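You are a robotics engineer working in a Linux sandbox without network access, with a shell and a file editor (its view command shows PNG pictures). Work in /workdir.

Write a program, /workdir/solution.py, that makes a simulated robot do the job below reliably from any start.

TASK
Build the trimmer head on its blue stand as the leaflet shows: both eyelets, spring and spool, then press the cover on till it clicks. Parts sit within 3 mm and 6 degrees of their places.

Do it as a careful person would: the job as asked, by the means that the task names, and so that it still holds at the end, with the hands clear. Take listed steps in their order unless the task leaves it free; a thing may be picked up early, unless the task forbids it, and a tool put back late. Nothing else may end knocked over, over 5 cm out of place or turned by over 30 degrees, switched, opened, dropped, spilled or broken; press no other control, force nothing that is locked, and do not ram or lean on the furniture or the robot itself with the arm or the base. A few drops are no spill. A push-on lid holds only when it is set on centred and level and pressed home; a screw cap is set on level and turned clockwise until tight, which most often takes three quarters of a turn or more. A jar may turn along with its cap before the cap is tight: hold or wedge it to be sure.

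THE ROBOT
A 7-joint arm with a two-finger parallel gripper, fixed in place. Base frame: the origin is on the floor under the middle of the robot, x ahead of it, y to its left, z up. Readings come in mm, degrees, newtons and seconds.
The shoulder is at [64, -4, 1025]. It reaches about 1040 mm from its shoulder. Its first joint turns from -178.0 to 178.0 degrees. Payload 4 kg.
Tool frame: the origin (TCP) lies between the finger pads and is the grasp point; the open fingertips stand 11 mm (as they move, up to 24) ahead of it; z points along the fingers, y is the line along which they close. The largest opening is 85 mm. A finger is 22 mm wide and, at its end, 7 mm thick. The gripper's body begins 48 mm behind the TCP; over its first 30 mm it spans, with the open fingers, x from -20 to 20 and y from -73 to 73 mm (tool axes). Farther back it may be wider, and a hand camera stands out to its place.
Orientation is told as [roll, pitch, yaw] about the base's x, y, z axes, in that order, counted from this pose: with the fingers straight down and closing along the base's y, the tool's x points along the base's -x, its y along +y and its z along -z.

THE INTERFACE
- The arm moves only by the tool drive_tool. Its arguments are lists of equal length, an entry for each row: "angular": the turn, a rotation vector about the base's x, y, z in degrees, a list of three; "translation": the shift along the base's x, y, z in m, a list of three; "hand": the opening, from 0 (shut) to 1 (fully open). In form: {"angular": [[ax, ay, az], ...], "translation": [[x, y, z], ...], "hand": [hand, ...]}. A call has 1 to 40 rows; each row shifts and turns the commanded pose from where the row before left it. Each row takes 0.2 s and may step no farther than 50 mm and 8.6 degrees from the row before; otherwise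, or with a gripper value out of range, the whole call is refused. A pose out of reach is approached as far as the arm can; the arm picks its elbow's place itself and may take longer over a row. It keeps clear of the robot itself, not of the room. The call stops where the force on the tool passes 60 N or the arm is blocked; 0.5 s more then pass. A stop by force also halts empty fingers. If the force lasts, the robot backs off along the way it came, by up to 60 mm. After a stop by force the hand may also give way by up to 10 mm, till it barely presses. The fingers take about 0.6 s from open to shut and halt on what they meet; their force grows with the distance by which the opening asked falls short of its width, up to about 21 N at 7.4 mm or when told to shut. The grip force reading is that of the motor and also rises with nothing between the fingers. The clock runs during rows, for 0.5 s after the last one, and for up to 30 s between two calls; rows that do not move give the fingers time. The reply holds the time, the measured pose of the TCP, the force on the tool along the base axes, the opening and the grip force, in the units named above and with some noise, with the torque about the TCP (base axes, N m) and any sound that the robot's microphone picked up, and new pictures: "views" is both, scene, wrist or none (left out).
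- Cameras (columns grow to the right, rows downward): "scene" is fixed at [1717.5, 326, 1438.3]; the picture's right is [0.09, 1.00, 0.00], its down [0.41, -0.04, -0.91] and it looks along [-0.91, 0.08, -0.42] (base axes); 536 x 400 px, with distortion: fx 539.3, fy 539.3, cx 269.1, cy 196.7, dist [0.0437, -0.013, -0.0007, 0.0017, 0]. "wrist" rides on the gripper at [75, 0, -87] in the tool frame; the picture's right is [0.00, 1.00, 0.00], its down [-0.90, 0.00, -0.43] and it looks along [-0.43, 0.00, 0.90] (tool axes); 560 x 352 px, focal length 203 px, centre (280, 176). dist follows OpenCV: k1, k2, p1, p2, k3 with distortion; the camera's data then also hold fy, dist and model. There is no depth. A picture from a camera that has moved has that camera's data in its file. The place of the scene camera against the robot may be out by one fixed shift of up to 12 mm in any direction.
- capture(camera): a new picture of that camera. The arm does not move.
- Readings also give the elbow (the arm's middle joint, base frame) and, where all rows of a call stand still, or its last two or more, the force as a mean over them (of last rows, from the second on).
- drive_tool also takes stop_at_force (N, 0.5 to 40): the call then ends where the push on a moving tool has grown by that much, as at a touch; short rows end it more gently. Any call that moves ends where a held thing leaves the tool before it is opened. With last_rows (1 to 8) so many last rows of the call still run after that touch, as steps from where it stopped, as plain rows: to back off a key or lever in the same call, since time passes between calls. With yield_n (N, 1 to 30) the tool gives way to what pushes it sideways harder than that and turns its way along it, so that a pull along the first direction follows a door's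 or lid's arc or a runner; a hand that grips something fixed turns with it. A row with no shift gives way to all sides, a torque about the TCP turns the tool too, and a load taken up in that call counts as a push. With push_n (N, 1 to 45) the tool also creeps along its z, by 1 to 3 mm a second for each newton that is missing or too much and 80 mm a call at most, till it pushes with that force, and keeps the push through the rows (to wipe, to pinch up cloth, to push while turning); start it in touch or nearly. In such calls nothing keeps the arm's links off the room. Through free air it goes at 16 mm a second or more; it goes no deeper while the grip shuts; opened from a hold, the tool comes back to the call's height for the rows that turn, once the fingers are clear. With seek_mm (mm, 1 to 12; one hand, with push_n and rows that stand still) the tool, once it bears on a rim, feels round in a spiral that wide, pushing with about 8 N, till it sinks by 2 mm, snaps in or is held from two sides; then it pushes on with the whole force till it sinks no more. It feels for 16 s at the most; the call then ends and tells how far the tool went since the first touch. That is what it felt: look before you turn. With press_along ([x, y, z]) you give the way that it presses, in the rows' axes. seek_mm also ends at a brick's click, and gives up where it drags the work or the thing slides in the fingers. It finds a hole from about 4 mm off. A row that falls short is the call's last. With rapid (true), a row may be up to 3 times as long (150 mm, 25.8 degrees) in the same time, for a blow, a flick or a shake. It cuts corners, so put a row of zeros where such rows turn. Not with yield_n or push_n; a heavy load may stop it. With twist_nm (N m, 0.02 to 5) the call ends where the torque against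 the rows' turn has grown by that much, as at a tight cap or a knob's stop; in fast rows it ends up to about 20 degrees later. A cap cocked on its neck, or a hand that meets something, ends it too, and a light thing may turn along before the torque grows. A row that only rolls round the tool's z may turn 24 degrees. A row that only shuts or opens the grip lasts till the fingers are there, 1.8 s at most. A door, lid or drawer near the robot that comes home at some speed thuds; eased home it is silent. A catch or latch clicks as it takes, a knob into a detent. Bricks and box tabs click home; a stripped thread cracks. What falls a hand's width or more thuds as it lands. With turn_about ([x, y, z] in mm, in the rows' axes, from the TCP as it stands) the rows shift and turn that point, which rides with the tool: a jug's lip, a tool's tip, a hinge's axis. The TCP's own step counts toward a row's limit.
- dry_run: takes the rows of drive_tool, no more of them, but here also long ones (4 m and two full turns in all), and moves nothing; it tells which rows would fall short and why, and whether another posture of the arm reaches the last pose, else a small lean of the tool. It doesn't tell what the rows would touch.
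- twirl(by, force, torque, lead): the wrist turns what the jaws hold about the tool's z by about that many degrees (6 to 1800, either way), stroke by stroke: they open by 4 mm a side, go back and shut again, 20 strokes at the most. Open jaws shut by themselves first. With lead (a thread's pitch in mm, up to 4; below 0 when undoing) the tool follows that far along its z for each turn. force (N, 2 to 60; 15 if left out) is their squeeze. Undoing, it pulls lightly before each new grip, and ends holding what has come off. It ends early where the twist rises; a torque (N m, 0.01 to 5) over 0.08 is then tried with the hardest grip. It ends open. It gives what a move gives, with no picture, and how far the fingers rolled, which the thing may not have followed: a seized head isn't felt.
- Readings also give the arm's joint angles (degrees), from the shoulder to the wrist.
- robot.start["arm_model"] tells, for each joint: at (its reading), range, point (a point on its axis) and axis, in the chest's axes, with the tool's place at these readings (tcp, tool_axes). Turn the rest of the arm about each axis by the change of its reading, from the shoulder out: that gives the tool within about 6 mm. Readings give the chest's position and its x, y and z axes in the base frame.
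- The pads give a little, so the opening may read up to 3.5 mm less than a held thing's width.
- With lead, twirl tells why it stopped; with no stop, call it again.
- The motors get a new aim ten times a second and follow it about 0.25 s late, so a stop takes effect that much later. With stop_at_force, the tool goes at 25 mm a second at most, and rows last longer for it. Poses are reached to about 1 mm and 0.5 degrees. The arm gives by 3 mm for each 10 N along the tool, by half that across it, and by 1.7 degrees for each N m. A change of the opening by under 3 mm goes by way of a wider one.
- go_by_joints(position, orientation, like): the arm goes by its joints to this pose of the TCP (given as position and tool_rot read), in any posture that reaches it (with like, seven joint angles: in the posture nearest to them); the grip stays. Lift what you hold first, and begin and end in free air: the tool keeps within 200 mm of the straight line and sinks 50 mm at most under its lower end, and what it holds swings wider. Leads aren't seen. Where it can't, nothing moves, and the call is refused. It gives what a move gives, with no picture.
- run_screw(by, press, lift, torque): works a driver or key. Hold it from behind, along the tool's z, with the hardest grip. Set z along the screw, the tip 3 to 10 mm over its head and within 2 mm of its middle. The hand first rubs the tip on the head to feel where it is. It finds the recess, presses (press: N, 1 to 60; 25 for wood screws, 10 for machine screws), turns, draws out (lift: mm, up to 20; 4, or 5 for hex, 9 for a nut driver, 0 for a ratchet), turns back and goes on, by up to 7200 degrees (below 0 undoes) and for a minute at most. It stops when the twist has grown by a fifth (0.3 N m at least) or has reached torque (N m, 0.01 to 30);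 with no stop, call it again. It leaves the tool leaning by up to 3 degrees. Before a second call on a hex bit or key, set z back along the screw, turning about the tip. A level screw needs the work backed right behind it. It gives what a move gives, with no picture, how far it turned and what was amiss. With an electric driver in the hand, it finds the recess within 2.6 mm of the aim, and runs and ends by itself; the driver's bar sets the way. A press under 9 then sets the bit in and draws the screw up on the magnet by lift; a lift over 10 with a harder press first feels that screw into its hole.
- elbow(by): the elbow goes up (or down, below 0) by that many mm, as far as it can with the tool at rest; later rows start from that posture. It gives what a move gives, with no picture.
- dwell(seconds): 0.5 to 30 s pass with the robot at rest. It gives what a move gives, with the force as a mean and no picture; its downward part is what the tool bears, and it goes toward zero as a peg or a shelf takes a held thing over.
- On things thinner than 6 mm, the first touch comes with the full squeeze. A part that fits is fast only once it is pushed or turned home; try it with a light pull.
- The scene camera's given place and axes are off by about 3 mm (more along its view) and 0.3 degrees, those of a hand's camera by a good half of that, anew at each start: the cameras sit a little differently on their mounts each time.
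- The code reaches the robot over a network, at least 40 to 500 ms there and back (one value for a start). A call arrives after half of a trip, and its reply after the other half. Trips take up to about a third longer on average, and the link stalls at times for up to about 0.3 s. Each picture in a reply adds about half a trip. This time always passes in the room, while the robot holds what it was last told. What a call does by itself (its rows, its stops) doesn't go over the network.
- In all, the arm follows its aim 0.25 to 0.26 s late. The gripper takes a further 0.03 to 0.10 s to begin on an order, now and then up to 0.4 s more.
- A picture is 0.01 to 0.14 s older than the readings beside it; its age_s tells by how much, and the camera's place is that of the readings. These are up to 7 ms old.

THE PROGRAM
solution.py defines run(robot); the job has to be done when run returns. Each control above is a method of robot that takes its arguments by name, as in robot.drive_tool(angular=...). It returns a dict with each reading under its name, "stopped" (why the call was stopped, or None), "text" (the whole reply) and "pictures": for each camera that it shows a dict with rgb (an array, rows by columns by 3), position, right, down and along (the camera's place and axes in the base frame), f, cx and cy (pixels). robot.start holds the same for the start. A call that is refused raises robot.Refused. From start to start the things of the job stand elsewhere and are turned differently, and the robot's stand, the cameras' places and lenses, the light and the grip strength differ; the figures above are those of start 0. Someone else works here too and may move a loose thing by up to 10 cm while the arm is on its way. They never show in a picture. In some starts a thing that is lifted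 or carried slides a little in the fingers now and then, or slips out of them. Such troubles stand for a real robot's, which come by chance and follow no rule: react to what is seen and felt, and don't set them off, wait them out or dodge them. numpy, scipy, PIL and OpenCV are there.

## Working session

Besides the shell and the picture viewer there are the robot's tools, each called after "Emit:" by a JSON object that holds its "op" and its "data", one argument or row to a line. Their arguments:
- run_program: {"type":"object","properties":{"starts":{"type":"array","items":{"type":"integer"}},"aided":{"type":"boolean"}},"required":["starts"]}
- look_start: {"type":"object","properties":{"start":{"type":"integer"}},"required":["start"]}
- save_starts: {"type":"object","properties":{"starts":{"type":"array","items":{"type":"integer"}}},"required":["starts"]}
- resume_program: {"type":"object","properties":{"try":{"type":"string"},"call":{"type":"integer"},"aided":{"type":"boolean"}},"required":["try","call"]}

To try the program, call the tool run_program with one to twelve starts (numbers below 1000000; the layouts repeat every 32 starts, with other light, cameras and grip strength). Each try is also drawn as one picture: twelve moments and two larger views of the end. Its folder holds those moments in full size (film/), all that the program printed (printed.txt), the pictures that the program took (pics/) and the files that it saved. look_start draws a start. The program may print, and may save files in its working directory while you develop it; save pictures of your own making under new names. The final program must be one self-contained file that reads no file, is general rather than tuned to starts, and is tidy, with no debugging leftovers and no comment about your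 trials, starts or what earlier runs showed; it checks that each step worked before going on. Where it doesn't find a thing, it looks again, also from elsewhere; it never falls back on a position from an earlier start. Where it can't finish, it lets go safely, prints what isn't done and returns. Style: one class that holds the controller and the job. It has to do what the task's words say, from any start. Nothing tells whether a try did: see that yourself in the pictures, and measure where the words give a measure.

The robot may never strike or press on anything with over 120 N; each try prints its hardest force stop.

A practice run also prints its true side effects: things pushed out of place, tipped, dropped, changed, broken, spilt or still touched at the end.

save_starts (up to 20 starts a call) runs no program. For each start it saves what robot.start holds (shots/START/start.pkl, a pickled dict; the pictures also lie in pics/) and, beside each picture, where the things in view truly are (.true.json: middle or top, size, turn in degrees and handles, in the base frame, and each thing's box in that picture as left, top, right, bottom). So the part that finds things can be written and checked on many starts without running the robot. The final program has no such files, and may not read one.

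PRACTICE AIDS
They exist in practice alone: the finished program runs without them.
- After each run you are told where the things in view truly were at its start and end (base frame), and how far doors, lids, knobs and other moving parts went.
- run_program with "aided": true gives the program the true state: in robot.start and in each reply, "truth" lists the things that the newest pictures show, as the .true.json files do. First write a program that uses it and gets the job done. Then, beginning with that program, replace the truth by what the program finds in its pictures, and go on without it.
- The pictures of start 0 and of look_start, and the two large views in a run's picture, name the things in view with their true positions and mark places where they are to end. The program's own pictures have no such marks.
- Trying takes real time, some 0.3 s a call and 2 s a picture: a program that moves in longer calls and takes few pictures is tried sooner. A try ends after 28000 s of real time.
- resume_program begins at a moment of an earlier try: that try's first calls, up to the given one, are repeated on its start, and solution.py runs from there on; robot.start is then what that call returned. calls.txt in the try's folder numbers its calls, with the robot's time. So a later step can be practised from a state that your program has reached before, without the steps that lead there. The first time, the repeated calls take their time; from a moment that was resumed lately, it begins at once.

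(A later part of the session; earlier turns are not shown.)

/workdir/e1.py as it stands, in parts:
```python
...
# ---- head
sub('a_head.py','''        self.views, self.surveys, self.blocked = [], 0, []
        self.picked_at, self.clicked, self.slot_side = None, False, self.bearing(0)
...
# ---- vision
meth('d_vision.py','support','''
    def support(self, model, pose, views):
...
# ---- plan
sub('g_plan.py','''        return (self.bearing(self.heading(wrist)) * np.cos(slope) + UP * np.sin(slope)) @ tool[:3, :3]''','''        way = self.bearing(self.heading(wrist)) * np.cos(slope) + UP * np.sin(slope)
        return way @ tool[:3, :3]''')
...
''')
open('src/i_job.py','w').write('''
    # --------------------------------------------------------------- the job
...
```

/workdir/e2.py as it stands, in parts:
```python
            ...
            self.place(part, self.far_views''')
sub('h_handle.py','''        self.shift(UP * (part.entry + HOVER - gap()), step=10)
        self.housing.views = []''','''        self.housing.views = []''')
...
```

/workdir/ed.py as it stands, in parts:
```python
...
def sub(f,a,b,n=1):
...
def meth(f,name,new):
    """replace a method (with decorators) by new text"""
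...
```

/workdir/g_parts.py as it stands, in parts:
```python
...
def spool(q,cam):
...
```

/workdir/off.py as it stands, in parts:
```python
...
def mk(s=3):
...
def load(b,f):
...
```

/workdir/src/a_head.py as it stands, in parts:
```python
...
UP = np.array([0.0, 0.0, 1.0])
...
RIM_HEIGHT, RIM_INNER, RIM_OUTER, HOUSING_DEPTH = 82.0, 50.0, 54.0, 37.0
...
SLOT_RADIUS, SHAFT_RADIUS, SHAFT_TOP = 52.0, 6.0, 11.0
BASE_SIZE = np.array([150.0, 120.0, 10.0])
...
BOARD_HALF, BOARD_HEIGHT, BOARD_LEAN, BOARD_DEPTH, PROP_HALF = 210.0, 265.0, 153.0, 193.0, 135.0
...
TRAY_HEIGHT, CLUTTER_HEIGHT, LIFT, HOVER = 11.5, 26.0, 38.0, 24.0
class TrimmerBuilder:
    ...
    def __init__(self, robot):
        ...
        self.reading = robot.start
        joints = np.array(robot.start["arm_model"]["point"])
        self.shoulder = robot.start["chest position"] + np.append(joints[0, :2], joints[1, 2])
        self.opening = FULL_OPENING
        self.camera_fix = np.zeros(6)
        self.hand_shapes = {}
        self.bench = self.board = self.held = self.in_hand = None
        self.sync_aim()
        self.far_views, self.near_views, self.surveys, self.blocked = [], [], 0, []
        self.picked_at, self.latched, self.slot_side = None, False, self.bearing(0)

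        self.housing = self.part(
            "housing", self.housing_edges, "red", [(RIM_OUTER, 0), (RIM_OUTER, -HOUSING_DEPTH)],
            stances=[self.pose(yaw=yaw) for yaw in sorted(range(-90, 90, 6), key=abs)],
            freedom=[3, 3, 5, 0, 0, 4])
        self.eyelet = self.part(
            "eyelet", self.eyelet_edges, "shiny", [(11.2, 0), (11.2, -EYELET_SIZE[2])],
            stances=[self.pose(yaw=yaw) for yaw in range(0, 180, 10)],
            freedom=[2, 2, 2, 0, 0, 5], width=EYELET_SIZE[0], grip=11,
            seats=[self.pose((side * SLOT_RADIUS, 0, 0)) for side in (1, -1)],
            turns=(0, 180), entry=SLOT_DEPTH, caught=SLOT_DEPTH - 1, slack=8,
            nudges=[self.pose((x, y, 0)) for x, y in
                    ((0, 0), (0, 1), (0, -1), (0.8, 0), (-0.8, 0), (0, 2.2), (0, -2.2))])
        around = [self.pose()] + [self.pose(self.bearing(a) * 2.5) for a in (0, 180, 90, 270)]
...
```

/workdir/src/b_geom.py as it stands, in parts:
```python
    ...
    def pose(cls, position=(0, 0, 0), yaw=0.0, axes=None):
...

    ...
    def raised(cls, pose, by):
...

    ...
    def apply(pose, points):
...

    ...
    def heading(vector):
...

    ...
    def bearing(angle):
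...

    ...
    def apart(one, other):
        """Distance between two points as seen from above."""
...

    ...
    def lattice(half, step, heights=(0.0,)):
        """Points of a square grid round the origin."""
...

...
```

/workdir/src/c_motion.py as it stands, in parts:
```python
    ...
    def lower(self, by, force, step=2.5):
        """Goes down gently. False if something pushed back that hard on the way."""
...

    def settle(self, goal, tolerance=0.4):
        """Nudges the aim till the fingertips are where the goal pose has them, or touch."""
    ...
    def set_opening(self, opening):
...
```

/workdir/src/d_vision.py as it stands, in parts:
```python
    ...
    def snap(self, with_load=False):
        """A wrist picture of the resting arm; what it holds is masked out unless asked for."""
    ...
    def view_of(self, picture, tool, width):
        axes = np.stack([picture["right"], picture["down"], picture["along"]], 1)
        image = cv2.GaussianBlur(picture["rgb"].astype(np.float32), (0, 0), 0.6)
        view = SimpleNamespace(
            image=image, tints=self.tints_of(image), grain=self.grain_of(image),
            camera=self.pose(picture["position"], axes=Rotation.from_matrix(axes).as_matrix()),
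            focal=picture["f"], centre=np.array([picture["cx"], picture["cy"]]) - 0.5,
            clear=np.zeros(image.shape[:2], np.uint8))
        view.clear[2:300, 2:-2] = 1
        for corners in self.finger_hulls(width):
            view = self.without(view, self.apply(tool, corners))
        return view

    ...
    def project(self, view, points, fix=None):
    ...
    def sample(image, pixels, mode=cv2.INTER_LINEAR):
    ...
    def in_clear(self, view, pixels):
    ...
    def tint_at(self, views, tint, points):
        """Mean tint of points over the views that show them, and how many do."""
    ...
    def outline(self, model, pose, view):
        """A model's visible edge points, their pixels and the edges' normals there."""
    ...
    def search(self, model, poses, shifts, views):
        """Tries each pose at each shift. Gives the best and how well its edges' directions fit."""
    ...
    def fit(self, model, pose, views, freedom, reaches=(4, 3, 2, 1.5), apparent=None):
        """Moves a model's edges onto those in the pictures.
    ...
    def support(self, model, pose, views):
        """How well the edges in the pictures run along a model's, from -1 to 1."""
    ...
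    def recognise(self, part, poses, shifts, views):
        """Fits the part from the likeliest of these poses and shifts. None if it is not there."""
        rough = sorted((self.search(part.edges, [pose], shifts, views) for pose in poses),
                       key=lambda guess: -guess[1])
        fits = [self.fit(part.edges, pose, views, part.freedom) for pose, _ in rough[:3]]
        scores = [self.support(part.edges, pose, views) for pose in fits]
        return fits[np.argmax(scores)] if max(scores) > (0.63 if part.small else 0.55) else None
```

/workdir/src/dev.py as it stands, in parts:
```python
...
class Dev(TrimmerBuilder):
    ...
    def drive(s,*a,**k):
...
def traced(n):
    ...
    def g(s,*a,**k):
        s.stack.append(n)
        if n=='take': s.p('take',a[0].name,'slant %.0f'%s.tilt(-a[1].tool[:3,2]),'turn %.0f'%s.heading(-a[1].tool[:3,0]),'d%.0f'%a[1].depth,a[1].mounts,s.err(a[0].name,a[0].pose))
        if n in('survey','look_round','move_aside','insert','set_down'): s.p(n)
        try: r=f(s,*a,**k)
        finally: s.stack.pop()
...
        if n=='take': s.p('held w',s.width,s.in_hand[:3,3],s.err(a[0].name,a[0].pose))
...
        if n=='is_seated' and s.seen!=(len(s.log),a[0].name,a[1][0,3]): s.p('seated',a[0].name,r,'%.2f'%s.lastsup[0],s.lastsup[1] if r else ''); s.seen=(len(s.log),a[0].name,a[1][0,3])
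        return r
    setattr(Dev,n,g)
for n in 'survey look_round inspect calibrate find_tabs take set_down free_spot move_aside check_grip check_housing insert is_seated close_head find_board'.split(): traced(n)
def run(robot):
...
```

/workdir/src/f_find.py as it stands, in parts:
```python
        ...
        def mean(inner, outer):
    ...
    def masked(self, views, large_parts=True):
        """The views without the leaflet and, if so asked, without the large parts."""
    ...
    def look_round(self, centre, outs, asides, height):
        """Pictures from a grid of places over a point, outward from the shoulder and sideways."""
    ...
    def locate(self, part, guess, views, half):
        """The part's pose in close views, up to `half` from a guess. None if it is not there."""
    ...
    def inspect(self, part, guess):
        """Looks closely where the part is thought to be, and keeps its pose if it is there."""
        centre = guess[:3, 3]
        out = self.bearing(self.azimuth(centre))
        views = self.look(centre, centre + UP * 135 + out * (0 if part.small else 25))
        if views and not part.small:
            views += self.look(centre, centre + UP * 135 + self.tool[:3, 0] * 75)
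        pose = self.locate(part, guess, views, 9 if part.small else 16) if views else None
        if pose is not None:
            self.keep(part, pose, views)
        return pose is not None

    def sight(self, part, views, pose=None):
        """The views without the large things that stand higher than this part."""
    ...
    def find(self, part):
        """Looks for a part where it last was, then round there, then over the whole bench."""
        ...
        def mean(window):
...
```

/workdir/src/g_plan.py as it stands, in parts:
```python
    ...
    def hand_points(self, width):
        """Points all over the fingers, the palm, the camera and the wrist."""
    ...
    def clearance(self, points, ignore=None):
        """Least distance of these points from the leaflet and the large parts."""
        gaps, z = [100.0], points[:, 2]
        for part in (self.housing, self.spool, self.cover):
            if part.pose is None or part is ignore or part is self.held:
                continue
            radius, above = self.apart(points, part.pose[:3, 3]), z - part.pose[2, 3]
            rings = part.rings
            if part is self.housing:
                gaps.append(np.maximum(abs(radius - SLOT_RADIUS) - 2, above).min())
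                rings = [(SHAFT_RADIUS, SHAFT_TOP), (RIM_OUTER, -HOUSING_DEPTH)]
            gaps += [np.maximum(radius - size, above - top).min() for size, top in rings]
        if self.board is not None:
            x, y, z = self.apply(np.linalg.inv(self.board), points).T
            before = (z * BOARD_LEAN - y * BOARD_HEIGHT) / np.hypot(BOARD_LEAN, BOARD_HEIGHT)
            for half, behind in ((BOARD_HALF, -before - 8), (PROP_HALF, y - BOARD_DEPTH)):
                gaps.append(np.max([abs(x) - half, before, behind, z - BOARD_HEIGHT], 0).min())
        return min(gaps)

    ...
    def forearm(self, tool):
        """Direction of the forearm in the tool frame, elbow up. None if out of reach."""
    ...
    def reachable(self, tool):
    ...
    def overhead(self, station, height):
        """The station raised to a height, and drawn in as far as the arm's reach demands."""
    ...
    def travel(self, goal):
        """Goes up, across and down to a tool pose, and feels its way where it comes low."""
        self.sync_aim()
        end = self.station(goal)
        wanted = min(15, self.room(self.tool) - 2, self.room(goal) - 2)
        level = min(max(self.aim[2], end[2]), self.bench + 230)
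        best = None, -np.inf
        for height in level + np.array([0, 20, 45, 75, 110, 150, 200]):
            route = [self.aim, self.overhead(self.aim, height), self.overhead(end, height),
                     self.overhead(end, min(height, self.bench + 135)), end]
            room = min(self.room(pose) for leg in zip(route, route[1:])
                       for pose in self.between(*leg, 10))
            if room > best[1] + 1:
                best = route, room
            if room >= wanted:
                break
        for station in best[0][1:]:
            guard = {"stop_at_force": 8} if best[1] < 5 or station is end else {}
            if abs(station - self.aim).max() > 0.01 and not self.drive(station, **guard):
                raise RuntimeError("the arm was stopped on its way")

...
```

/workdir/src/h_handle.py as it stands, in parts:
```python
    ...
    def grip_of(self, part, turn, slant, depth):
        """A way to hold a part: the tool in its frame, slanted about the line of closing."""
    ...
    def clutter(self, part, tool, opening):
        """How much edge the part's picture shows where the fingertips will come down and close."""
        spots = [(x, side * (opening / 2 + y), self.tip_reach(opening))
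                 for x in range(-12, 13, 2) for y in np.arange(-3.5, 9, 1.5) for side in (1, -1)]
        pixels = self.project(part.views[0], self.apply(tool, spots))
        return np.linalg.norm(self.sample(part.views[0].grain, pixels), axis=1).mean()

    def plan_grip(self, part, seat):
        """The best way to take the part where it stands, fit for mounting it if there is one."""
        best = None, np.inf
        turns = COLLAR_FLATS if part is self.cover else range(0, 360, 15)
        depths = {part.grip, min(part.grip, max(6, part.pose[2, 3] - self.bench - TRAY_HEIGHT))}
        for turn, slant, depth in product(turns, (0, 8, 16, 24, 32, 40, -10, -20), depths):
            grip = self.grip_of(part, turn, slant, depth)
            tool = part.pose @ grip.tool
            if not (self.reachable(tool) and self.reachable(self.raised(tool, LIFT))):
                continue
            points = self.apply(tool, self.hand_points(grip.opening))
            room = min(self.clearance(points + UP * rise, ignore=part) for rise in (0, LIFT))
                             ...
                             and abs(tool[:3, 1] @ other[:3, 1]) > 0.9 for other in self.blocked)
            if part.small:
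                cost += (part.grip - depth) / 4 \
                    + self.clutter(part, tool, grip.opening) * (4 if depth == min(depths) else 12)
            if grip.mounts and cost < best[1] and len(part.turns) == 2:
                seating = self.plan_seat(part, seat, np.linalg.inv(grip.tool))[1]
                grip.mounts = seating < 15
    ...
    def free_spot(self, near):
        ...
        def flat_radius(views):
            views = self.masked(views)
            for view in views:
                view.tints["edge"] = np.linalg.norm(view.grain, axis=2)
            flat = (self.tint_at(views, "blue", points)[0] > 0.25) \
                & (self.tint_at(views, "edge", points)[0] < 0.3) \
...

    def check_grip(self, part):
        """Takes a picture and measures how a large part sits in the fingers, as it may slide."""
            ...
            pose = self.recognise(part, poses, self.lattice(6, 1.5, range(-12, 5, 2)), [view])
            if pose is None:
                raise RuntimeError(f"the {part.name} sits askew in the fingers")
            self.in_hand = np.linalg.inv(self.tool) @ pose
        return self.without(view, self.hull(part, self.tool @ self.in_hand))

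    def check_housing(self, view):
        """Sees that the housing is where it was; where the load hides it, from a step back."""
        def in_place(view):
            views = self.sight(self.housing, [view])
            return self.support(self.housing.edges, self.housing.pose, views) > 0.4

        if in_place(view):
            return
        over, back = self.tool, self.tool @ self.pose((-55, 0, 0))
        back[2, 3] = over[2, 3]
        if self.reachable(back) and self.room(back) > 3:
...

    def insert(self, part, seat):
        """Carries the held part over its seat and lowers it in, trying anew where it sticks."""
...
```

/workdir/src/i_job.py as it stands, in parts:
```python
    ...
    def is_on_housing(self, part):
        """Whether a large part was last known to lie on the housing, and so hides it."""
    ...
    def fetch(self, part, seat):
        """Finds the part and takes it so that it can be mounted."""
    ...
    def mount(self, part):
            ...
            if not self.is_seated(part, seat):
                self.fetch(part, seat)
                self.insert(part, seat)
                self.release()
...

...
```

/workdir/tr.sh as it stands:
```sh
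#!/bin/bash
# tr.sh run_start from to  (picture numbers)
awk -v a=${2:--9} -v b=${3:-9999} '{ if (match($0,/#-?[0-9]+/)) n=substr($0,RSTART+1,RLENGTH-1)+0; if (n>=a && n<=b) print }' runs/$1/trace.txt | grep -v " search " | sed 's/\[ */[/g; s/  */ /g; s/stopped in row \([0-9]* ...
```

View /workdir/v/a.png

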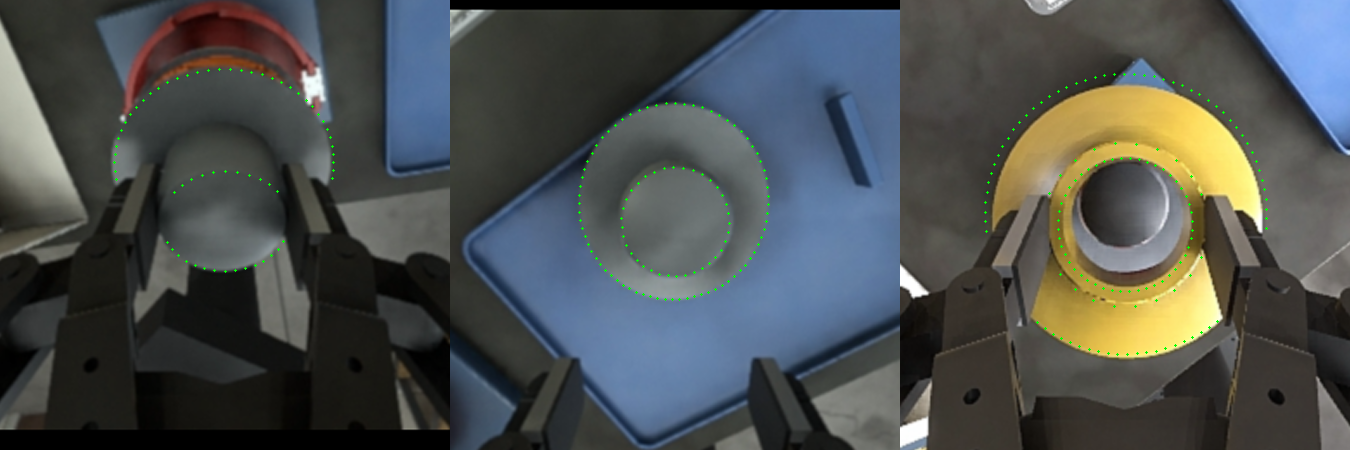

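```bash
cd /workdir && cat > mv.py <<'E'
# which bystanders moved, and between which pictures
import pickle,sys,glob,numpy as np
for f in sorted(glob.glob(f'runs/{sys.argv[1]}_start*/log.pkl')):
    L=pickle.load(open(f,'rb')); seen={}; out=[]
    for i,l in enumerate(L):
        for t in l['truth'] or []:
            if 'yaw' not in t or any(k in t['name'] for k in('eyelet','spring','spool','cover')): continue
            c=np.array(t['centre']); key=next((k for k in seen if k[0]==t['name'] and np.linalg.norm(seen[k][0]-c)<(120 if 'head' in t['name'] else 4)),None)
            if key is None: seen[t['name'],i,tuple(c)]=(c,t['yaw'],i); continue
            c0,y0,i0=seen[key]; d=np.linalg.norm(c-c0); dy=abs((t['yaw']-y0+180)%360-180)
            if d>1.5 or dy>1.5 or ('kit pack' in t['name'] and dy>0.5): out.append('%s #%d-%d %.0fmm %.0fdeg (%s)'%(t['name'].split()[-1],i0,i,d,dy,l['name'].split('/')[-1]))
            seen[key]=(c,t['yaw'],i)
    if out: print(f.split('/')[1],'; '.join(out[:8]))
E
python mv.py 016; cat > t8.py <<'E'
from off import *
b=mk(3); o={'spool':[],'cover':[]}
for run in ('016_start3','016_start68','016_start77'):
    L=load(b,f'runs/{run}/log.pkl'); idx=[i for i,l in enumerate(L[:40]) if l['name'].endswith('look_round')][::3]
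    for i in idx:
      for part in (b.spool,b.cover):
        l=L[i]; b.camera_fix=l['fix']; c=np.array(l['pic']['position']); c[2]-=135
        if min(b.apart(c,np.array(t['centre'])) for t in l['truth'] if part.name in t['name'] or 'stand' in t['name'])<40: continue
        S=b.support; r=[]; b.support=lambda *a:(r.append(S(*a)),r[-1])[1]
        b.locate(part,b.pose(c),[l['v']],16); b.support=S; o[part.name].append(round(float(max(r)),2))
print({k:sorted(v) for k,v in o.items()})
E
python t8.py
```

```text
016_start68 stand #4-5 76mm 1deg (inspect)
016_start7 stand #4-5 40mm 1deg (inspect); leaflet #41-42 7mm 2deg (inspect)
016_start70 stand #4-5 31mm 0deg (inspect)
{'spool': [0.14, 0.14, 0.16, 0.16, 0.16, 0.18, 0.2, 0.22, 0.22, 0.24, 0.33, 0.33], 'cover': [0.08, 0.11, 0.11, 0.12, 0.14, 0.15, 0.16, 0.18, 0.19, 0.2, 0.28, 0.31]}
```

```bash
cd /workdir && ./tr.sh 016_start7 38 44 | cut -c1-130; cat > t9.py <<'E'
from off import *
b=mk(3); L=load(b,'runs/016_start7/log.pkl')
for i in range(36,46):
    l=L[i]; b.board=l['board']; b.bench=l['bench']
    pts=b.apply(l['tool'],b.hand_points(round(l['w'])))
    print(i,l['name'],l['tool'][:3,3],'x',l['tool'][:3,0],'z',l['tool'][:3,2],'clr %.0f'%b.clearance(pts),[ (t['centre'],t['yaw']) for t in l['truth'] if 'leaflet' in t['name']])
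print(b.board[:3,3],b.heading(b.board[:3,0]), b.apply(b.board,[0,BOARD_DEPTH/2,133]))
E
python t9.py; grep -n "" runs/016_start7/calls.txt | sed -n 1,3p | cut -c1-300
```

```text
#38 c154 inspect housing sup 0.85 [516.4 315.2 882.1] y-47.1 t0.0 ERR [1.4 1.2 0.1] yaw -0.1 tilt0
#38 c154 seated eyelet True 0.72 [551.5 277. 880.7] y-47.0 t0.6 ERR [0.5 -0.1 -1.3] yaw -0.0 tilt0
#38 c154 seated eyelet False 0.20 
#39 c157 inspect eyelet sup 0.91 [497.3 155.3 818.7] y-154.1 t0.0 ERR [1.3 1.3 0.7] yaw -0.1 tilt0
#39 c157 take eyelet slant 10 turn -90 d11 True [497.3 155.3 818.7] y-154.1 t0.0 ERR [1.3 1.3 0.7] yaw -0.1 tilt0
#40 c161 last eyelet 0.76 [497.3 155.3 817.7]
#40 c167 held w 10.0 [-1.6 0. 16.6] [497.2 155.3 817.7] y-153.8 t0.0 ERR [0.2 1.3 -37.3] yaw 0.2 tilt1
#40 c167 insert
#41 c170 hover w 10.0 [-1.6 0. 16.6] [480.2 350.7 924.4] y-47.3 t0.3 ERR [-0.8 -0.3 -0.6] yaw 0.7 tilt1
#41 c170 check_housing housing sup 0.77 [516.4 315.2 882.1] y-47.1 t0.0 ERR [1.4 1.2 0.1] yaw -0.1 tilt0
#41 c174 stop [483.6 355.4 912.6] F [-0.3, -0.8, 0.0] w 10.0 touch r6
#41 c175 stop [483.4 355.6 897.8] F [-3.0, -2.3, 0.3] w 10.0 touch r12
#41 c175 release [480.1 352.5 881.7] y-47.1 t0.3 ERR [0. -0.5 -0.3] yaw -0.1 tilt1 F [-3.0, -2.3, 0.3] rel [-52.1 -1.1 -0.3]
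#43 c185 inspect housing sup 0.85 [516.3 314.9 882.1] y-47.1 t0.0 ERR [1.3 0.9 0.1] yaw -0.1 tilt0
#43 c185 seated eyelet True 0.71 [480.7 353.6 880.9] y-47.6 t0.7 ERR [0.7 0.7 -1.1] yaw -0.6 tilt0
#43 c185 seated eyelet True 0.72 [551.4 277.1 881.4] y-46.9 t0.7 ERR [0.5 0. -0.6] yaw 0.1 tilt0
#43 c185 seated eyelet True 0.71 [480.7 353.6 880.9] y-47.6 t0.7 ERR [0.7 0.7 -1.1] yaw -0.6 tilt0
Done: eyelets.
#43 c185 seated spring False 0.09 
#44 c188 inspect spring sup 0.93 [747.2 -23.5 824.1] y0.0 t0.0 ERR [0.2 0.5 -1.9] yaw -56.0 tilt0
#44 c188 take spring slant 0 turn 180 d16 True [747.2 -23.5 824.1] y0.0 t0.0 ERR [0.2 0.5 -1.9] yaw -56.0 tilt0
36 top/insert/check_grip [551.8 276.6 938.2] x [0.73 0.68 0.01] z [ 0.01 -0.   -1.  ] clr 73 []
37 top/is_seated/inspect [483.5 277.4 929.6] x [ 0.73  0.68 -0.  ] z [-0. -0. -1.] clr 24 [([279.0, 498.0, 933.0], -44.0)]
38 top/is_seated/inspect [587.2 295.2 929.2] x [-0.22  0.97  0.  ] z [-0.01 -0.   -1.  ] clr 45 []
39 top/inspect [512.3  80.  868.4] x [-0.23  0.97  0.  ] z [ 0.  0. -1.] clr 100 []
40 top/take [500.9 153.4 872.3] x [ 0.43 -0.88 -0.17] z [-0.08  0.16 -0.98] clr 100 []
41 top/insert/check_grip [483.4 353.7 940.5] x [ 0.73  0.67 -0.17] z [-0.12 -0.12 -0.99] clr -0 [([279.0, 498.0, 933.0], -44.0)]
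42 top/is_seated/inspect [483.6 277.2 930.1] x [0.73 0.68 0.  ] z [-0.  0. -1.] clr 25 [([276.0, 492.0, 933.0], -46.0)]
43 top/is_seated/inspect [587.6 292.6 930.7] x [-0.22  0.97  0.  ] z [-0.  0. -1.] clr 47 []
44 top/inspect [764.3 -97.8 870.4] x [-0.22  0.97 -0.  ] z [-0. -0. -1.] clr 100 []
45 top/take [746.  -23.4 870.9] x [ 1. -0.  0.] z [-0.   -0.01 -1.  ] clr 100 []
[210.37 427.66 799.33] -44.40785354682988 [277.9  496.59 932.33]
1:1 0.9 s drive_tool
2:2 7.4 s drive_tool
3:3 8.6 s drive_tool
```

```bash
cd /workdir && cat > t10.py <<'E'
from off import *
import re
seen={}
for f in sorted(glob.glob('runs/01[346]_start*/log.pkl')):
    s=int(re.findall(r'start(\d+)',f)[0])%32
    if s in seen: continue
    L=pickle.load(open(f,'rb')); 
    T=[t for l in L[:5] for t in l['truth'] if 'stand' in t['name']]; Tr=[t for l in L[:5] for t in l['truth'] if 'tray' in t['name']]
    seen[s]=(L[-1]['board'],T[0],Tr[0])
pickle.dump(seen,open('lay.pkl','wb'))
rng=np.random.default_rng(0)
def room(b,part,seat,slants,turns):
    best=-99
    for turn in turns:
      for sl in slants:
        g=b.grip_of(part,turn,sl,part.grip); tool=b.housing.pose@seat@g.tool
        if b.reachable(tool) and b.reachable(b.raised(tool,part.entry+HOVER)):
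            pts=b.apply(tool,b.hand_points(round(part.width+12)))
            best=max(best,min(b.clearance(pts+UP*r,b.housing) for r in(0,30,60)))
    return best
allr=[]
for s,(B,T,Tr) in sorted(seen.items()):
    b=mk(s); b.board=B; b.bench=800.; o=[]
    for k in range(31):
        d=b.bearing(rng.uniform(0,360))*rng.uniform(30,100)*(k>0)
        H=b.pose(np.r_[T['centre'][:2],882]+d,T['yaw'])
        foot=b.apply(H,[(x,y,-80) for x in(-75,0,75) for y in(-60,0,60)])
        q=b.apply(np.linalg.inv(B),foot)
        if k and ((abs(q[:,0])<215)&(q[:,1]>-5)&(q[:,1]<198)).any(): continue
        q=b.apply(np.linalg.inv(b.pose(Tr['centre'],Tr['yaw'])),foot)
        if k and ((abs(q[:,0])<Tr['size'][0]/2)&(abs(q[:,1])<Tr['size'][1]/2)).any(): continue
        b.housing.pose=H
        o.append([min(room(b,b.eyelet,st,(0,8,16,-10),(90,270)) for st in b.eyelet.seats),room(b,b.spool,b.spool.seats[0],(0,),range(0,360,30))])
    o=np.array(o); allr+=list(o[1:]); print(s,o[0].round(),'moved n',len(o)-1,np.sort(o[1:,0])[:5].round())
a=np.array(allr); print([(t,(a<t).mean(0).round(2)) for t in(-50,-3,5,10)])
E
python t10.py
```

```text
0 [18. 95.] moved n 21 [-3. -3. -3.  1.  6.]
1 [100. 100.] moved n 23 [81. 82. 83. 83. 88.]
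2 [100.  88.] moved n 19 [48. 54. 65. 79. 94.]
3 [ 33. 100.] moved n 21 [-3. -3. -2. 11. 16.]
4 [100.  97.] moved n 23 [48. 53. 53. 55. 55.]
5 [10. 89.] moved n 27 [-4. -4. -1.  0.  1.]
6 [56. 72.] moved n 12 [45. 47. 51. 54. 63.]
7 [20. 72.] moved n 13 [-4. -4. -3. -3.  1.]
8 [20. 73.] moved n 17 [-3. -3. -2. -2.  5.]
9 [100. 100.] moved n 25 [41. 50. 61. 77. 79.]
10 [14. 89.] moved n 16 [-3. 12. 29. 37. 38.]
11 [62. 71.] moved n 27 [-99. -99. -99. -99. -99.]
12 [16. 77.] moved n 13 [-4. -4. -2.  4. 12.]
13 [ 43. 100.] moved n 25 [-3. -2. -0.  9. 14.]
14 [ 52. 100.] moved n 25 [-4. -3.  7.  7. 17.]
15 [100. 100.] moved n 30 [53. 77. 91. 97. 99.]
[(-50, array([0.03, 0.03])), (-3, array([0.08, 0.03])), (5, array([0.12, 0.03])), (10, array([0.15, 0.03]))]
```

```bash
cd /workdir && python mv.py 014; python mv.py 013; cat > t9.py <<'E'
from off import *
import sys
b=mk(2); L=load(b,'runs/014_start34/log.pkl'); last=None
for i,l in enumerate(L):
    T=[(t['centre'],t['yaw']) for t in l['truth'] if 'leaflet' in t['name']]
    if T and T!=last: print(i,l['name'],T,l['tool'][:3,3]); last=T
E
python t9.py
```

```text
014_start34 leaflet #40-41 3mm 1deg (inspect)
014_start37 stand #49-50 2mm 1deg (inspect)
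014_start7 leaflet #153-154 4mm 1deg (survey)
013_start11 tray #22-23 7mm 0deg (inspect)
013_start7 stand #4-5 31mm 1deg (inspect)
0 top/survey [([245.0, 668.0, 933.0], -47.0)] [ 102.8  478.3 1125.9]
40 top/inspect [([244.0, 668.0, 933.0], -47.0)] [485.9 497.8 871.4]
41 top/inspect [([242.0, 670.0, 933.0], -46.0)] [326.1 450.8 901.4]
```

```bash
cd /workdir && cat > e3.py <<'E'
from ed import *
sub('d_vision.py','(0.63 if part.small else 0.55)','(0.63 if part.small else 0.48)')
sub('d_vision.py','''        view.clear[2:300, 2:-2] = 1
''','''        view.clear[2:300, 2:-2] = 1
        view.tints["edge"] = np.linalg.norm(view.grain, axis=2)
''')
sub('h_handle.py','''        pixels = self.project(part.views[0], self.apply(tool, spots))
        return np.linalg.norm(self.sample(part.views[0].grain, pixels), axis=1).mean()''','''        pixels = self.project(part.views[0], self.apply(tool, spots))
        return self.sample(part.views[0].tints["edge"], pixels).mean()''')
sub('h_handle.py','''            if pose is None:
                raise RuntimeError(f"the {part.name} sits askew in the fingers")
            self.in_hand = np.linalg.inv(self.tool) @ pose
''','''            if pose is not None:
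                self.in_hand = np.linalg.inv(self.tool) @ pose
''')
meth('h_handle.py','check_housing','''
    def check_housing(self, view):
        """Sees that the housing is where it was. Where the load hides it, touch has to tell."""
        housing = self.housing
        view, = self.sight(housing, [view])
        shown = self.in_clear(view, self.outline(housing.edges, housing.pose, view)[1]).sum()
        if shown >= 24 and self.support(housing.edges, housing.pose, [view]) < 0.35:
            housing.views = []
            raise RuntimeError("the housing is not where it was")
''')
sub('g_plan.py','''            gaps += [np.maximum(radius - size, above - top).min() for size, top in rings]
''','''            doubt = 0 if part is self.housing or part.views else 5
            gaps += [np.maximum(radius - size, above - top).min() - doubt for size, top in rings]
''')
sub('g_plan.py','wanted = min(15, ','wanted = min(22, ')
sub('h_handle.py','if grip.mounts and cost < best[1] and len(part.turns) == 2:','if seat is not None and grip.mounts and cost < best[1]:')
sub('h_handle.py','def plan_grip(self, part, seat):','def plan_grip(self, part, seat=None):')
sub('h_handle.py','''"""The best way to take the part where it stands, fit for mounting it if there is one."""''','''"""The best way to take the part where it stands, fit for its seat if there is one."""''')
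sub('h_handle.py','''            if part.small:
                cost += (part.grip''','''            if part in (self.eyelet, self.spring):
                cost += (part.grip''')
meth('h_handle.py','plan_seat','''
    def seat_room(self, part, tool):
        """Room for the hand that brings a part down to this pose; very little if out of reach."""
        if not (self.reachable(tool) and self.reachable(self.raised(tool, part.entry + HOVER))):
            return -20.0
        points = self.apply(tool, self.hand_points(round(part.width + 12)))
        ignore = None if part is self.spring else self.housing
        return min(self.clearance(points + UP * rise, ignore) for rise in (0, 30, 60))

    def plan_seat(self, part, seat, in_hand):
        """The seat, turned the way that suits the hand best, and the cost of that way."""
        best = None, np.inf
        for turn in part.turns:
            turned = seat @ self.pose(yaw=turn)
            tool = self.housing.pose @ turned @ np.linalg.inv(in_hand)
            room = self.seat_room(part, tool)
            if room > -3:
                cost = max(0, 25 - room) ** 2 / 100 + abs(self.heading(self.forearm(tool))) / 200
                best = min(best, (turned, cost), key=lambda way: way[1])
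        return best
''')
meth('h_handle.py','take','''
    def grasp(self, part, grip):
        """Comes down on a part from just above and shuts the fingers on it."""
        goal = part.pose @ grip.tool
        self.settle(self.raised(goal, grip.depth + 5), 0.8)
        self.lower(grip.depth + 5, 5, step=3)
        short = self.tool[2, 3] - goal[2, 3]
        if short > 0.4 * grip.depth:
            self.blocked.append(goal)
            self.shift(UP * (LIFT - short))
            raise RuntimeError(f"the fingers met something beside the {part.name}")
        self.settle(self.raised(goal, short + 0.5 if self.reading["stopped"] else 0))
        self.set_opening(0)
        if not grip.width - 4.5 < self.width < grip.width + 3 and grip.mounts \\
                or self.width < 0.6 * part.width:
            self.set_opening(grip.opening)
            self.shift(UP * LIFT)
            raise RuntimeError(f"the fingers did not close on the {part.name}")

    def take(self, part, grip):
        """Takes a last look from just above, grips the part and lifts it."""
        self.set_opening(grip.opening)
        self.travel(self.raised(part.pose @ grip.tool, LIFT))
        last = self.sight(part, [self.snap()])
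        if self.search(part.edges, [part.pose], self.lattice(1, 1, range(-5, 6)), last)[1] < 0.4:
            raise RuntimeError(f"the {part.name} is no longer where it was")
        if part is not self.spring:
            part.pose = self.fit(part.edges, part.pose, part.views + last, part.freedom)
        self.grasp(part, grip)
        self.held, self.picked_at = part, self.tool
        self.in_hand = np.linalg.inv(self.tool) @ part.pose
        self.in_hand[1, 3] = 0
        self.shift(UP * LIFT, step=15)
''')
sub('h_handle.py','''            views = self.masked(views)
            for view in views:
                view.tints["edge"] = np.linalg.norm(view.grain, axis=2)
''','''            views = self.masked(views)
''')
sub('h_handle.py','''    def check_grip(''','''    def least_room(self, housing):
        """The least room that the hand would have at the seats, were the housing at this pose."""
        jobs = [(self.spool, self.spool.seats[0], product(range(0, 360, 45), [0]))]
        if not self.eyelet.mounted:
            jobs += [(self.eyelet, seat, product((90, 270), (0, 8, 16, -10)))
                     for seat in self.eyelet.seats]
        return min(
            max(self.seat_room(part, housing @ seat @ self.grip_of(part, *way, part.grip).tool)
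                for way in ways) for part, seat, ways in jobs)

    def plan_slide(self):
        """The shift of the stand, over bare bench, that gives the hand the most room."""
        pose = self.housing.pose
        views = self.masked(self.look_round(pose[:3, 3], (-70, 70), (-70, 70), 280))
        points = self.apply(pose, self.lattice(150, 3, [-RIM_HEIGHT]))
        edge, seen = self.tint_at(views, "edge", points)

        def under(shift, margin):
            local = self.apply(np.linalg.inv(pose), points - shift)
            return (abs(local[:, :2]) < BASE_SIZE[:2] / 2 + margin).all(1)
        taken = ((edge > 0.3) | (seen == 0)) & ~under(0, 10)

        def merit(shift):
            in_the_way = (taken & (under(shift, 6) | under(shift / 2, 6))).sum()
            room = self.least_room(self.pose(shift) @ pose)
            return min(room, 16) - in_the_way / 3 - np.linalg.norm(shift) / 15
        shifts = [self.bearing(way) * far for way in range(0, 360, 20) for far in (20, 32, 44)]
        return max([np.zeros(3)] + [shift for shift in shifts
                                    if np.linalg.norm(self.slid + shift) < 45], key=merit)

    def make_room(self):
        """Slides the stand a little by its shaft, where the hand would not fit or reach."""
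        if self.least_room(self.housing.pose) > 8 or self.is_on_housing(self.spool):
            return
        shift = self.plan_slide()
        if not shift.any():
            return
        self.find(self.housing)
        self.shaft.pose = self.raised(self.housing.pose, SHAFT_TOP)
        grip = self.plan_grip(self.shaft)
        self.set_opening(grip.opening)
        self.travel(self.raised(self.shaft.pose @ grip.tool, LIFT))
        self.housing.views = []
        self.grasp(self.shaft, grip)
        start = self.tool[:3, 3]
        self.shift(shift, step=3, stop_at_force=20)
        shift = (self.tool[:3, 3] - start) * [1, 1, 0]
        self.set_opening(grip.opening)
        self.drive(self.overhead(self.aim, self.aim[2] + LIFT), step=15)
        self.slid, self.housing.pose = self.slid + shift, self.pose(shift) @ self.housing.pose
        self.find(self.housing)

    def check_grip(''')
sub('a_head.py','''        self.eyelet = self.part(''','''        self.shaft = self.part("shaft", None, "red", [(SHAFT_RADIUS, 0)],
                               width=2 * SHAFT_RADIUS, grip=20)
        self.eyelet = self.part(''')
sub('a_head.py','''self.surveys, self.blocked = [], [], 0, []
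''','''self.surveys, self.blocked = [], [], 0, []
        self.slid = np.zeros(3)
''')
sub('i_job.py','''                self.fetch(part, seat)
                self.insert(part, seat)''','''                self.make_room()
                self.fetch(part, seat)
                self.insert(part, seat)''')
sub('dev.py',"""        if n=='calibrate':""","""        if n=='plan_slide': s.p('slide',r,'room %.0f -> %.0f'%(s.least_room(s.housing.pose),s.least_room(s.pose(r)@s.housing.pose)))
        if n=='calibrate':""")
sub('dev.py','move_aside check_grip','move_aside plan_slide check_grip')
E
python e3.py && cat > src/exp4.py <<'E'


_cal=Dev.calibrate
def cal(s):
    _cal(s)
    # practice only: drag the stand to an awkward place first
    H=s.housing.pose; best=None
    for way in range(0,360,20):
        for far in (50,70,90):
            d=s.bearing(way)*far; P=s.pose(d)@H
            foot=s.apply(P,[(x,y,-80) for x in(-75,-40,0,40,75) for y in(-60,-30,0,30,60)])
            q=s.apply(np.linalg.inv(s.board),foot)
            if ((abs(q[:,0])<218)&(q[:,1]>-8)&(q[:,1]<200)).any(): continue
            T=[t for l in s.log for t in l['truth'] if 'size' in t and 'stand' not in t['name'] and 'leaflet' not in t['name']]
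            if any((abs(s.apply(np.linalg.inv(s.pose(t['centre'],t['yaw'])),foot)[:,:2])<np.array(t['size'][:2])/2+18).all(1).any() for t in T): continue
            if foot[:,:2].sum(1).min()<H[:2,3].sum()-130: continue
            r=s.least_room(P)-far/100
            if best is None or r<best[0]: best=r,d
    s.p('awkward',best)
    if best and best[0]<5:
        lr,ps=s.least_room,s.plan_slide
        s.least_room=lambda p:0; s.plan_slide=lambda:best[1]
        s.make_room(); del s.least_room,s.plan_slide; s.slid=np.zeros(3)
Dev.calibrate=cal
E
./build.sh src/dev.py src/exp4.py; awk 'length>100{print FILENAME": "FNR}' src/[a-k]_*.py; cat > t11.py <<'E'
from off import *
b=mk(7); L=load(b,'runs/016_start7/log.pkl'); l=L[38]; b.board=l['board']; b.bench=l['bench']; b.camera_fix=l['fix']
for n,p in l['poses'].items(): getattr(b,n).pose=p
print(b.least_room(b.housing.pose))
b.look_round=lambda *a:[x['v'] for x in L[7:11]]
t=time.time(); s=b.plan_slide(); print(s,b.least_room(b.pose(s)@b.housing.pose),time.time()-t,[x['name'] for x in L[7:11]])
b.shaft.pose=b.raised(b.housing.pose,11); g=b.plan_grip(b.shaft); print(g)
t=time.time(); b.spool.views=[1]; g=b.plan_grip(b.spool,b.spool.seats[0]); print(time.time()-t)
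E
python t11.py
```

```text
-1.6851426192207297
[ 33.71 -28.28   0.  ] 13.039323413558606 0.9709153175354004 ['top/calibrate/look_round', 'top/calibrate/look_round', 'top/calibrate/look_round', 'top/calibrate/look_round']
namespace(tool=array([[ 0.26,  0.97,  0.  , -0.  ],
       [ 0.97, -0.26,  0.  , -0.  ],
       [ 0.  ,  0.  , -1.  ,  5.09],
       [ 0.  ,  0.  ,  0.  ,  1.  ]]), width=12.0, depth=20, opening=27, mounts=True)
0.3936598300933838
```

```bash
cd /workdir && ls && wc -l src/*.py && cat src/exp4.py && cat build.sh && cat src/dev.py
```

```text
base.py
build.sh
ds.pkl
e1.py
e2.py
e3.py
ed.py
g_house.py
g_parts.py
geo.py
ins.py
lay.pkl
lay.py
mkds.py
mont.py
mv.py
o1
o2
off.py
old
pics
runs
sb.sh
shots
sl.py
solution.py
sp.pkl
src
start0
t.py
t1.py
t10.py
t11.py
t2.py
t3.py
t4.py
t5.py
t6.py
t7.py
t8.py
t9.py
tr.sh
v
  110 src/a_head.py
   68 src/b_geom.py
   95 src/c_motion.py
  187 src/d_vision.py
   96 src/dev.py
   85 src/e_models.py
   74 src/exp1.py
   22 src/exp2.py
   25 src/exp3.py
   24 src/exp4.py
  285 src/f_find.py
  129 src/g_plan.py
  271 src/h_handle.py
  110 src/i_job.py
 1581 total


_cal=Dev.calibrate
def cal(s):
    _cal(s)
    # practice only: drag the stand to an awkward place first
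    H=s.housing.pose; best=None
    for way in range(0,360,20):
        for far in (50,70,90):
            d=s.bearing(way)*far; P=s.pose(d)@H
            foot=s.apply(P,[(x,y,-80) for x in(-75,-40,0,40,75) for y in(-60,-30,0,30,60)])
            q=s.apply(np.linalg.inv(s.board),foot)
            if ((abs(q[:,0])<218)&(q[:,1]>-8)&(q[:,1]<200)).any(): continue
            T=[t for l in s.log for t in l['truth'] if 'size' in t and 'stand' not in t['name'] and 'leaflet' not in t['name']]
            if any((abs(s.apply(np.linalg.inv(s.pose(t['centre'],t['yaw'])),foot)[:,:2])<np.array(t['size'][:2])/2+18).all(1).any() for t in T): continue
            if foot[:,:2].sum(1).min()<H[:2,3].sum()-130: continue
            r=s.least_room(P)-far/100
            if best is None or r<best[0]: best=r,d
    s.p('awkward',best)
    if best and best[0]<5:
        lr,ps=s.least_room,s.plan_slide
        s.least_room=lambda p:0; s.plan_slide=lambda:best[1]
        s.make_room(); del s.least_room,s.plan_slide; s.slid=np.zeros(3)
Dev.calibrate=cal
#!/bin/sh
cd /workdir; cat src/[a-k]_*.py "$@" > solution.py


import pickle, time, traceback
np.set_printoptions(precision=1, suppress=True, linewidth=200)
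class Dev(TrimmerBuilder):
    def __init__(s,robot):
        s.log=[]; s.stack=['top']; s.T={}; s.calls=0; s.maxf=0; s.seen=None
        super().__init__(robot)
    def snap(s,*a,**k):
        v=super().snap(*a,**k)
        s.log.append(dict(name='/'.join(s.stack[-3:]),pic={k:v for k,v in s.reading['pictures']['wrist'].items()},tool=s.tool,w=s.width,fix=s.camera_fix.copy(),t=s.reading['clock'],truth=s.reading.get('truth'),
            held=s.held and s.held.name,in_hand=s.in_hand,bench=s.bench,board=s.board,poses={p.name:p.pose for p in(s.housing,s.eyelet,s.spring,s.spool,s.cover)}))
        return v
    def save(s):
        for l in s.log: l['pic']['rgb']=cv2.imencode('.jpg',l['pic']['rgb'],[cv2.IMWRITE_JPEG_QUALITY,98,cv2.IMWRITE_JPEG_SAMPLING_FACTOR,cv2.IMWRITE_JPEG_SAMPLING_FACTOR_444])[1]
        pickle.dump(s.log,open('log.pkl','wb'))
    def p(s,*a): print(' '*len(s.stack)+'#%d c%d'%(len(s.log)-1,s.calls),*a)
    def extra(s):
        l=s.reading; return ' | '.join(x for x in l['text'].split('\n') if x.split(':')[0] not in('clock','position','tool_rot','ft_force','torque','gripper_width','finger_force','joint angles','elbow','chest position','chest axes','mean force','truth') and not x.startswith(('joints allow','picture','wrist')))[:160]
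    def say(s,t=''):
        l=s.reading; s.p(t,np.array(l['position']),'F',l['ft_force'],'w',l['gripper_width'],s.extra())
    def drive(s,*a,**k):
        s.calls+=1
        try: r=super().drive(*a,**k)
        except RuntimeError: s.say('LOST'); raise
        e=s.tool[:3,3]-s.aim[:3]
        if not r or 'heard' in s.reading['text'] or 'click' in s.reading['text']: s.say('stop' if not r else 'heard')
        elif np.linalg.norm(e)>7 and np.linalg.norm(s.reading['ft_force'])<4: s.say('OFF %s j %s'%(e,s.reading['joint angles']))
        return r
    def err(s,name,pose):
        T=[t for t in (s.reading.get('truth') or []) if name.replace('housing','stand') in t['name'] and 'centre' in t]
        o='%s y%.1f t%.1f'%(pose[:3,3],s.heading(pose[:3,0]),s.tilt(pose[:3,2]))
        if T:
            mid=s.apply(pose,-UP*dict(housing=36,eyelet=9,spring=11,spool=30.5,cover=18)[name]); t=min(T,key=lambda t:np.linalg.norm(t['centre']-mid))
            o+=' ERR %s yaw %.1f tilt%s'%(mid-t['centre'],s.wrapped(s.heading(pose[:3,0])-t['yaw'],180),t['tilt'])
        return o
    def support(s,model,pose,views):
        r=super().support(model,pose,views); n=model.__name__[:-6]
        if n!='board': s.lastsup=r,s.err(n,pose)
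        if s.stack[-1]=='recognise': s.rec.append((r,n,pose))
        elif n=='board' or s.stack[-1]=='calibrate': s.mins.append(round(float(r),2))
        elif s.stack[-1]!='is_seated': s.p(s.stack[-1],n,'sup %.2f'%r,s.err(n,pose))
        return r
    mins=[]
    def recognise(s,*a):
        s.rec=[]; s.stack.append('recognise')
        try: r=super().recognise(*a)
        finally: s.stack.pop()
        x,n,pose=max(s.rec,key=lambda q:q[0])
        if s.stack[-1]!='calibrate': s.p(s.stack[-1],n,'sup %.2f'%x,s.err(n,pose))
        return r
    def search(s,model,*a):
        r=super().search(model,*a)
        if s.stack[-1] in('take',): s.p('last',model.__name__[:-6],'%.2f'%r[1],r[0][:3,3])
        return r
    def keep(s,part,pose,views):
        if not views: s.p('placed',part.name,s.err(part.name,pose))
        super().keep(part,pose,views)
    def tab_turn(s,*a):
        r=super().tab_turn(*a); s.p('tabs %.1f %.2f'%r); return r
    def release(s):
        s.p('release',s.err(s.held.name,s.tool@s.in_hand),'F',s.reading['ft_force'],'rel',s.apply(np.linalg.inv(s.housing.pose)@s.tool,s.in_hand[:3,3])); super().release()
    def attempt(s,*a):
        s.fails=getattr(s,'fails',0)
        return super().attempt(*a)
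    def let_go(s):
        s.fails+=1
        if s.fails>MAXFAIL: raise SystemError('too many')
        super().let_go()
MAXFAIL=5
def traced(n):
    f=getattr(Dev,n)
    def g(s,*a,**k):
        s.stack.append(n)
        if n=='take': s.p('take',a[0].name,'slant %.0f'%s.tilt(-a[1].tool[:3,2]),'turn %.0f'%s.heading(-a[1].tool[:3,0]),'d%.0f'%a[1].depth,a[1].mounts,s.err(a[0].name,a[0].pose))
        if n in('survey','look_round','move_aside','insert','set_down'): s.p(n)
        try: r=f(s,*a,**k)
        finally: s.stack.pop()
        if n=='plan_slide': s.p('slide',r,'room %.0f -> %.0f'%(s.least_room(s.housing.pose),s.least_room(s.pose(r)@s.housing.pose)))
        if n=='calibrate': s.p('cal',s.camera_fix,s.err('housing',s.housing.pose),'board',s.board is not None,s.mins); s.mins.clear()
        if n=='take': s.p('held w',s.width,s.in_hand[:3,3],s.err(a[0].name,a[0].pose))
        if n=='check_grip': s.p('hover w',s.width,s.in_hand[:3,3],s.err(a[0].name,s.tool@s.in_hand))
        if n=='is_seated' and s.seen!=(len(s.log),a[0].name,a[1][0,3]): s.p('seated',a[0].name,r,'%.2f'%s.lastsup[0],s.lastsup[1] if r else ''); s.seen=(len(s.log),a[0].name,a[1][0,3])
        return r
    setattr(Dev,n,g)
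for n in 'survey look_round inspect calibrate find_tabs take set_down free_spot move_aside plan_slide check_grip check_housing insert is_seated close_head find_board'.split(): traced(n)
def run(robot):
    b=Dev(robot); t=time.time()
    import io,contextlib
    f=io.StringIO()
    try:
        with contextlib.redirect_stdout(f): b.build()
    except SystemError: print('GAVE UP')
    finally:
        b.save(); open('trace.txt','w').write(f.getvalue())
        print(' '.join(l for l in f.getvalue().split('\n') if l[:1].isupper() and not l.startswith('Done')), 'done',f.getvalue().count('Done:'),'calls',b.calls,'pics',len(b.log),'real %.0f'%(time.time()-t))
```

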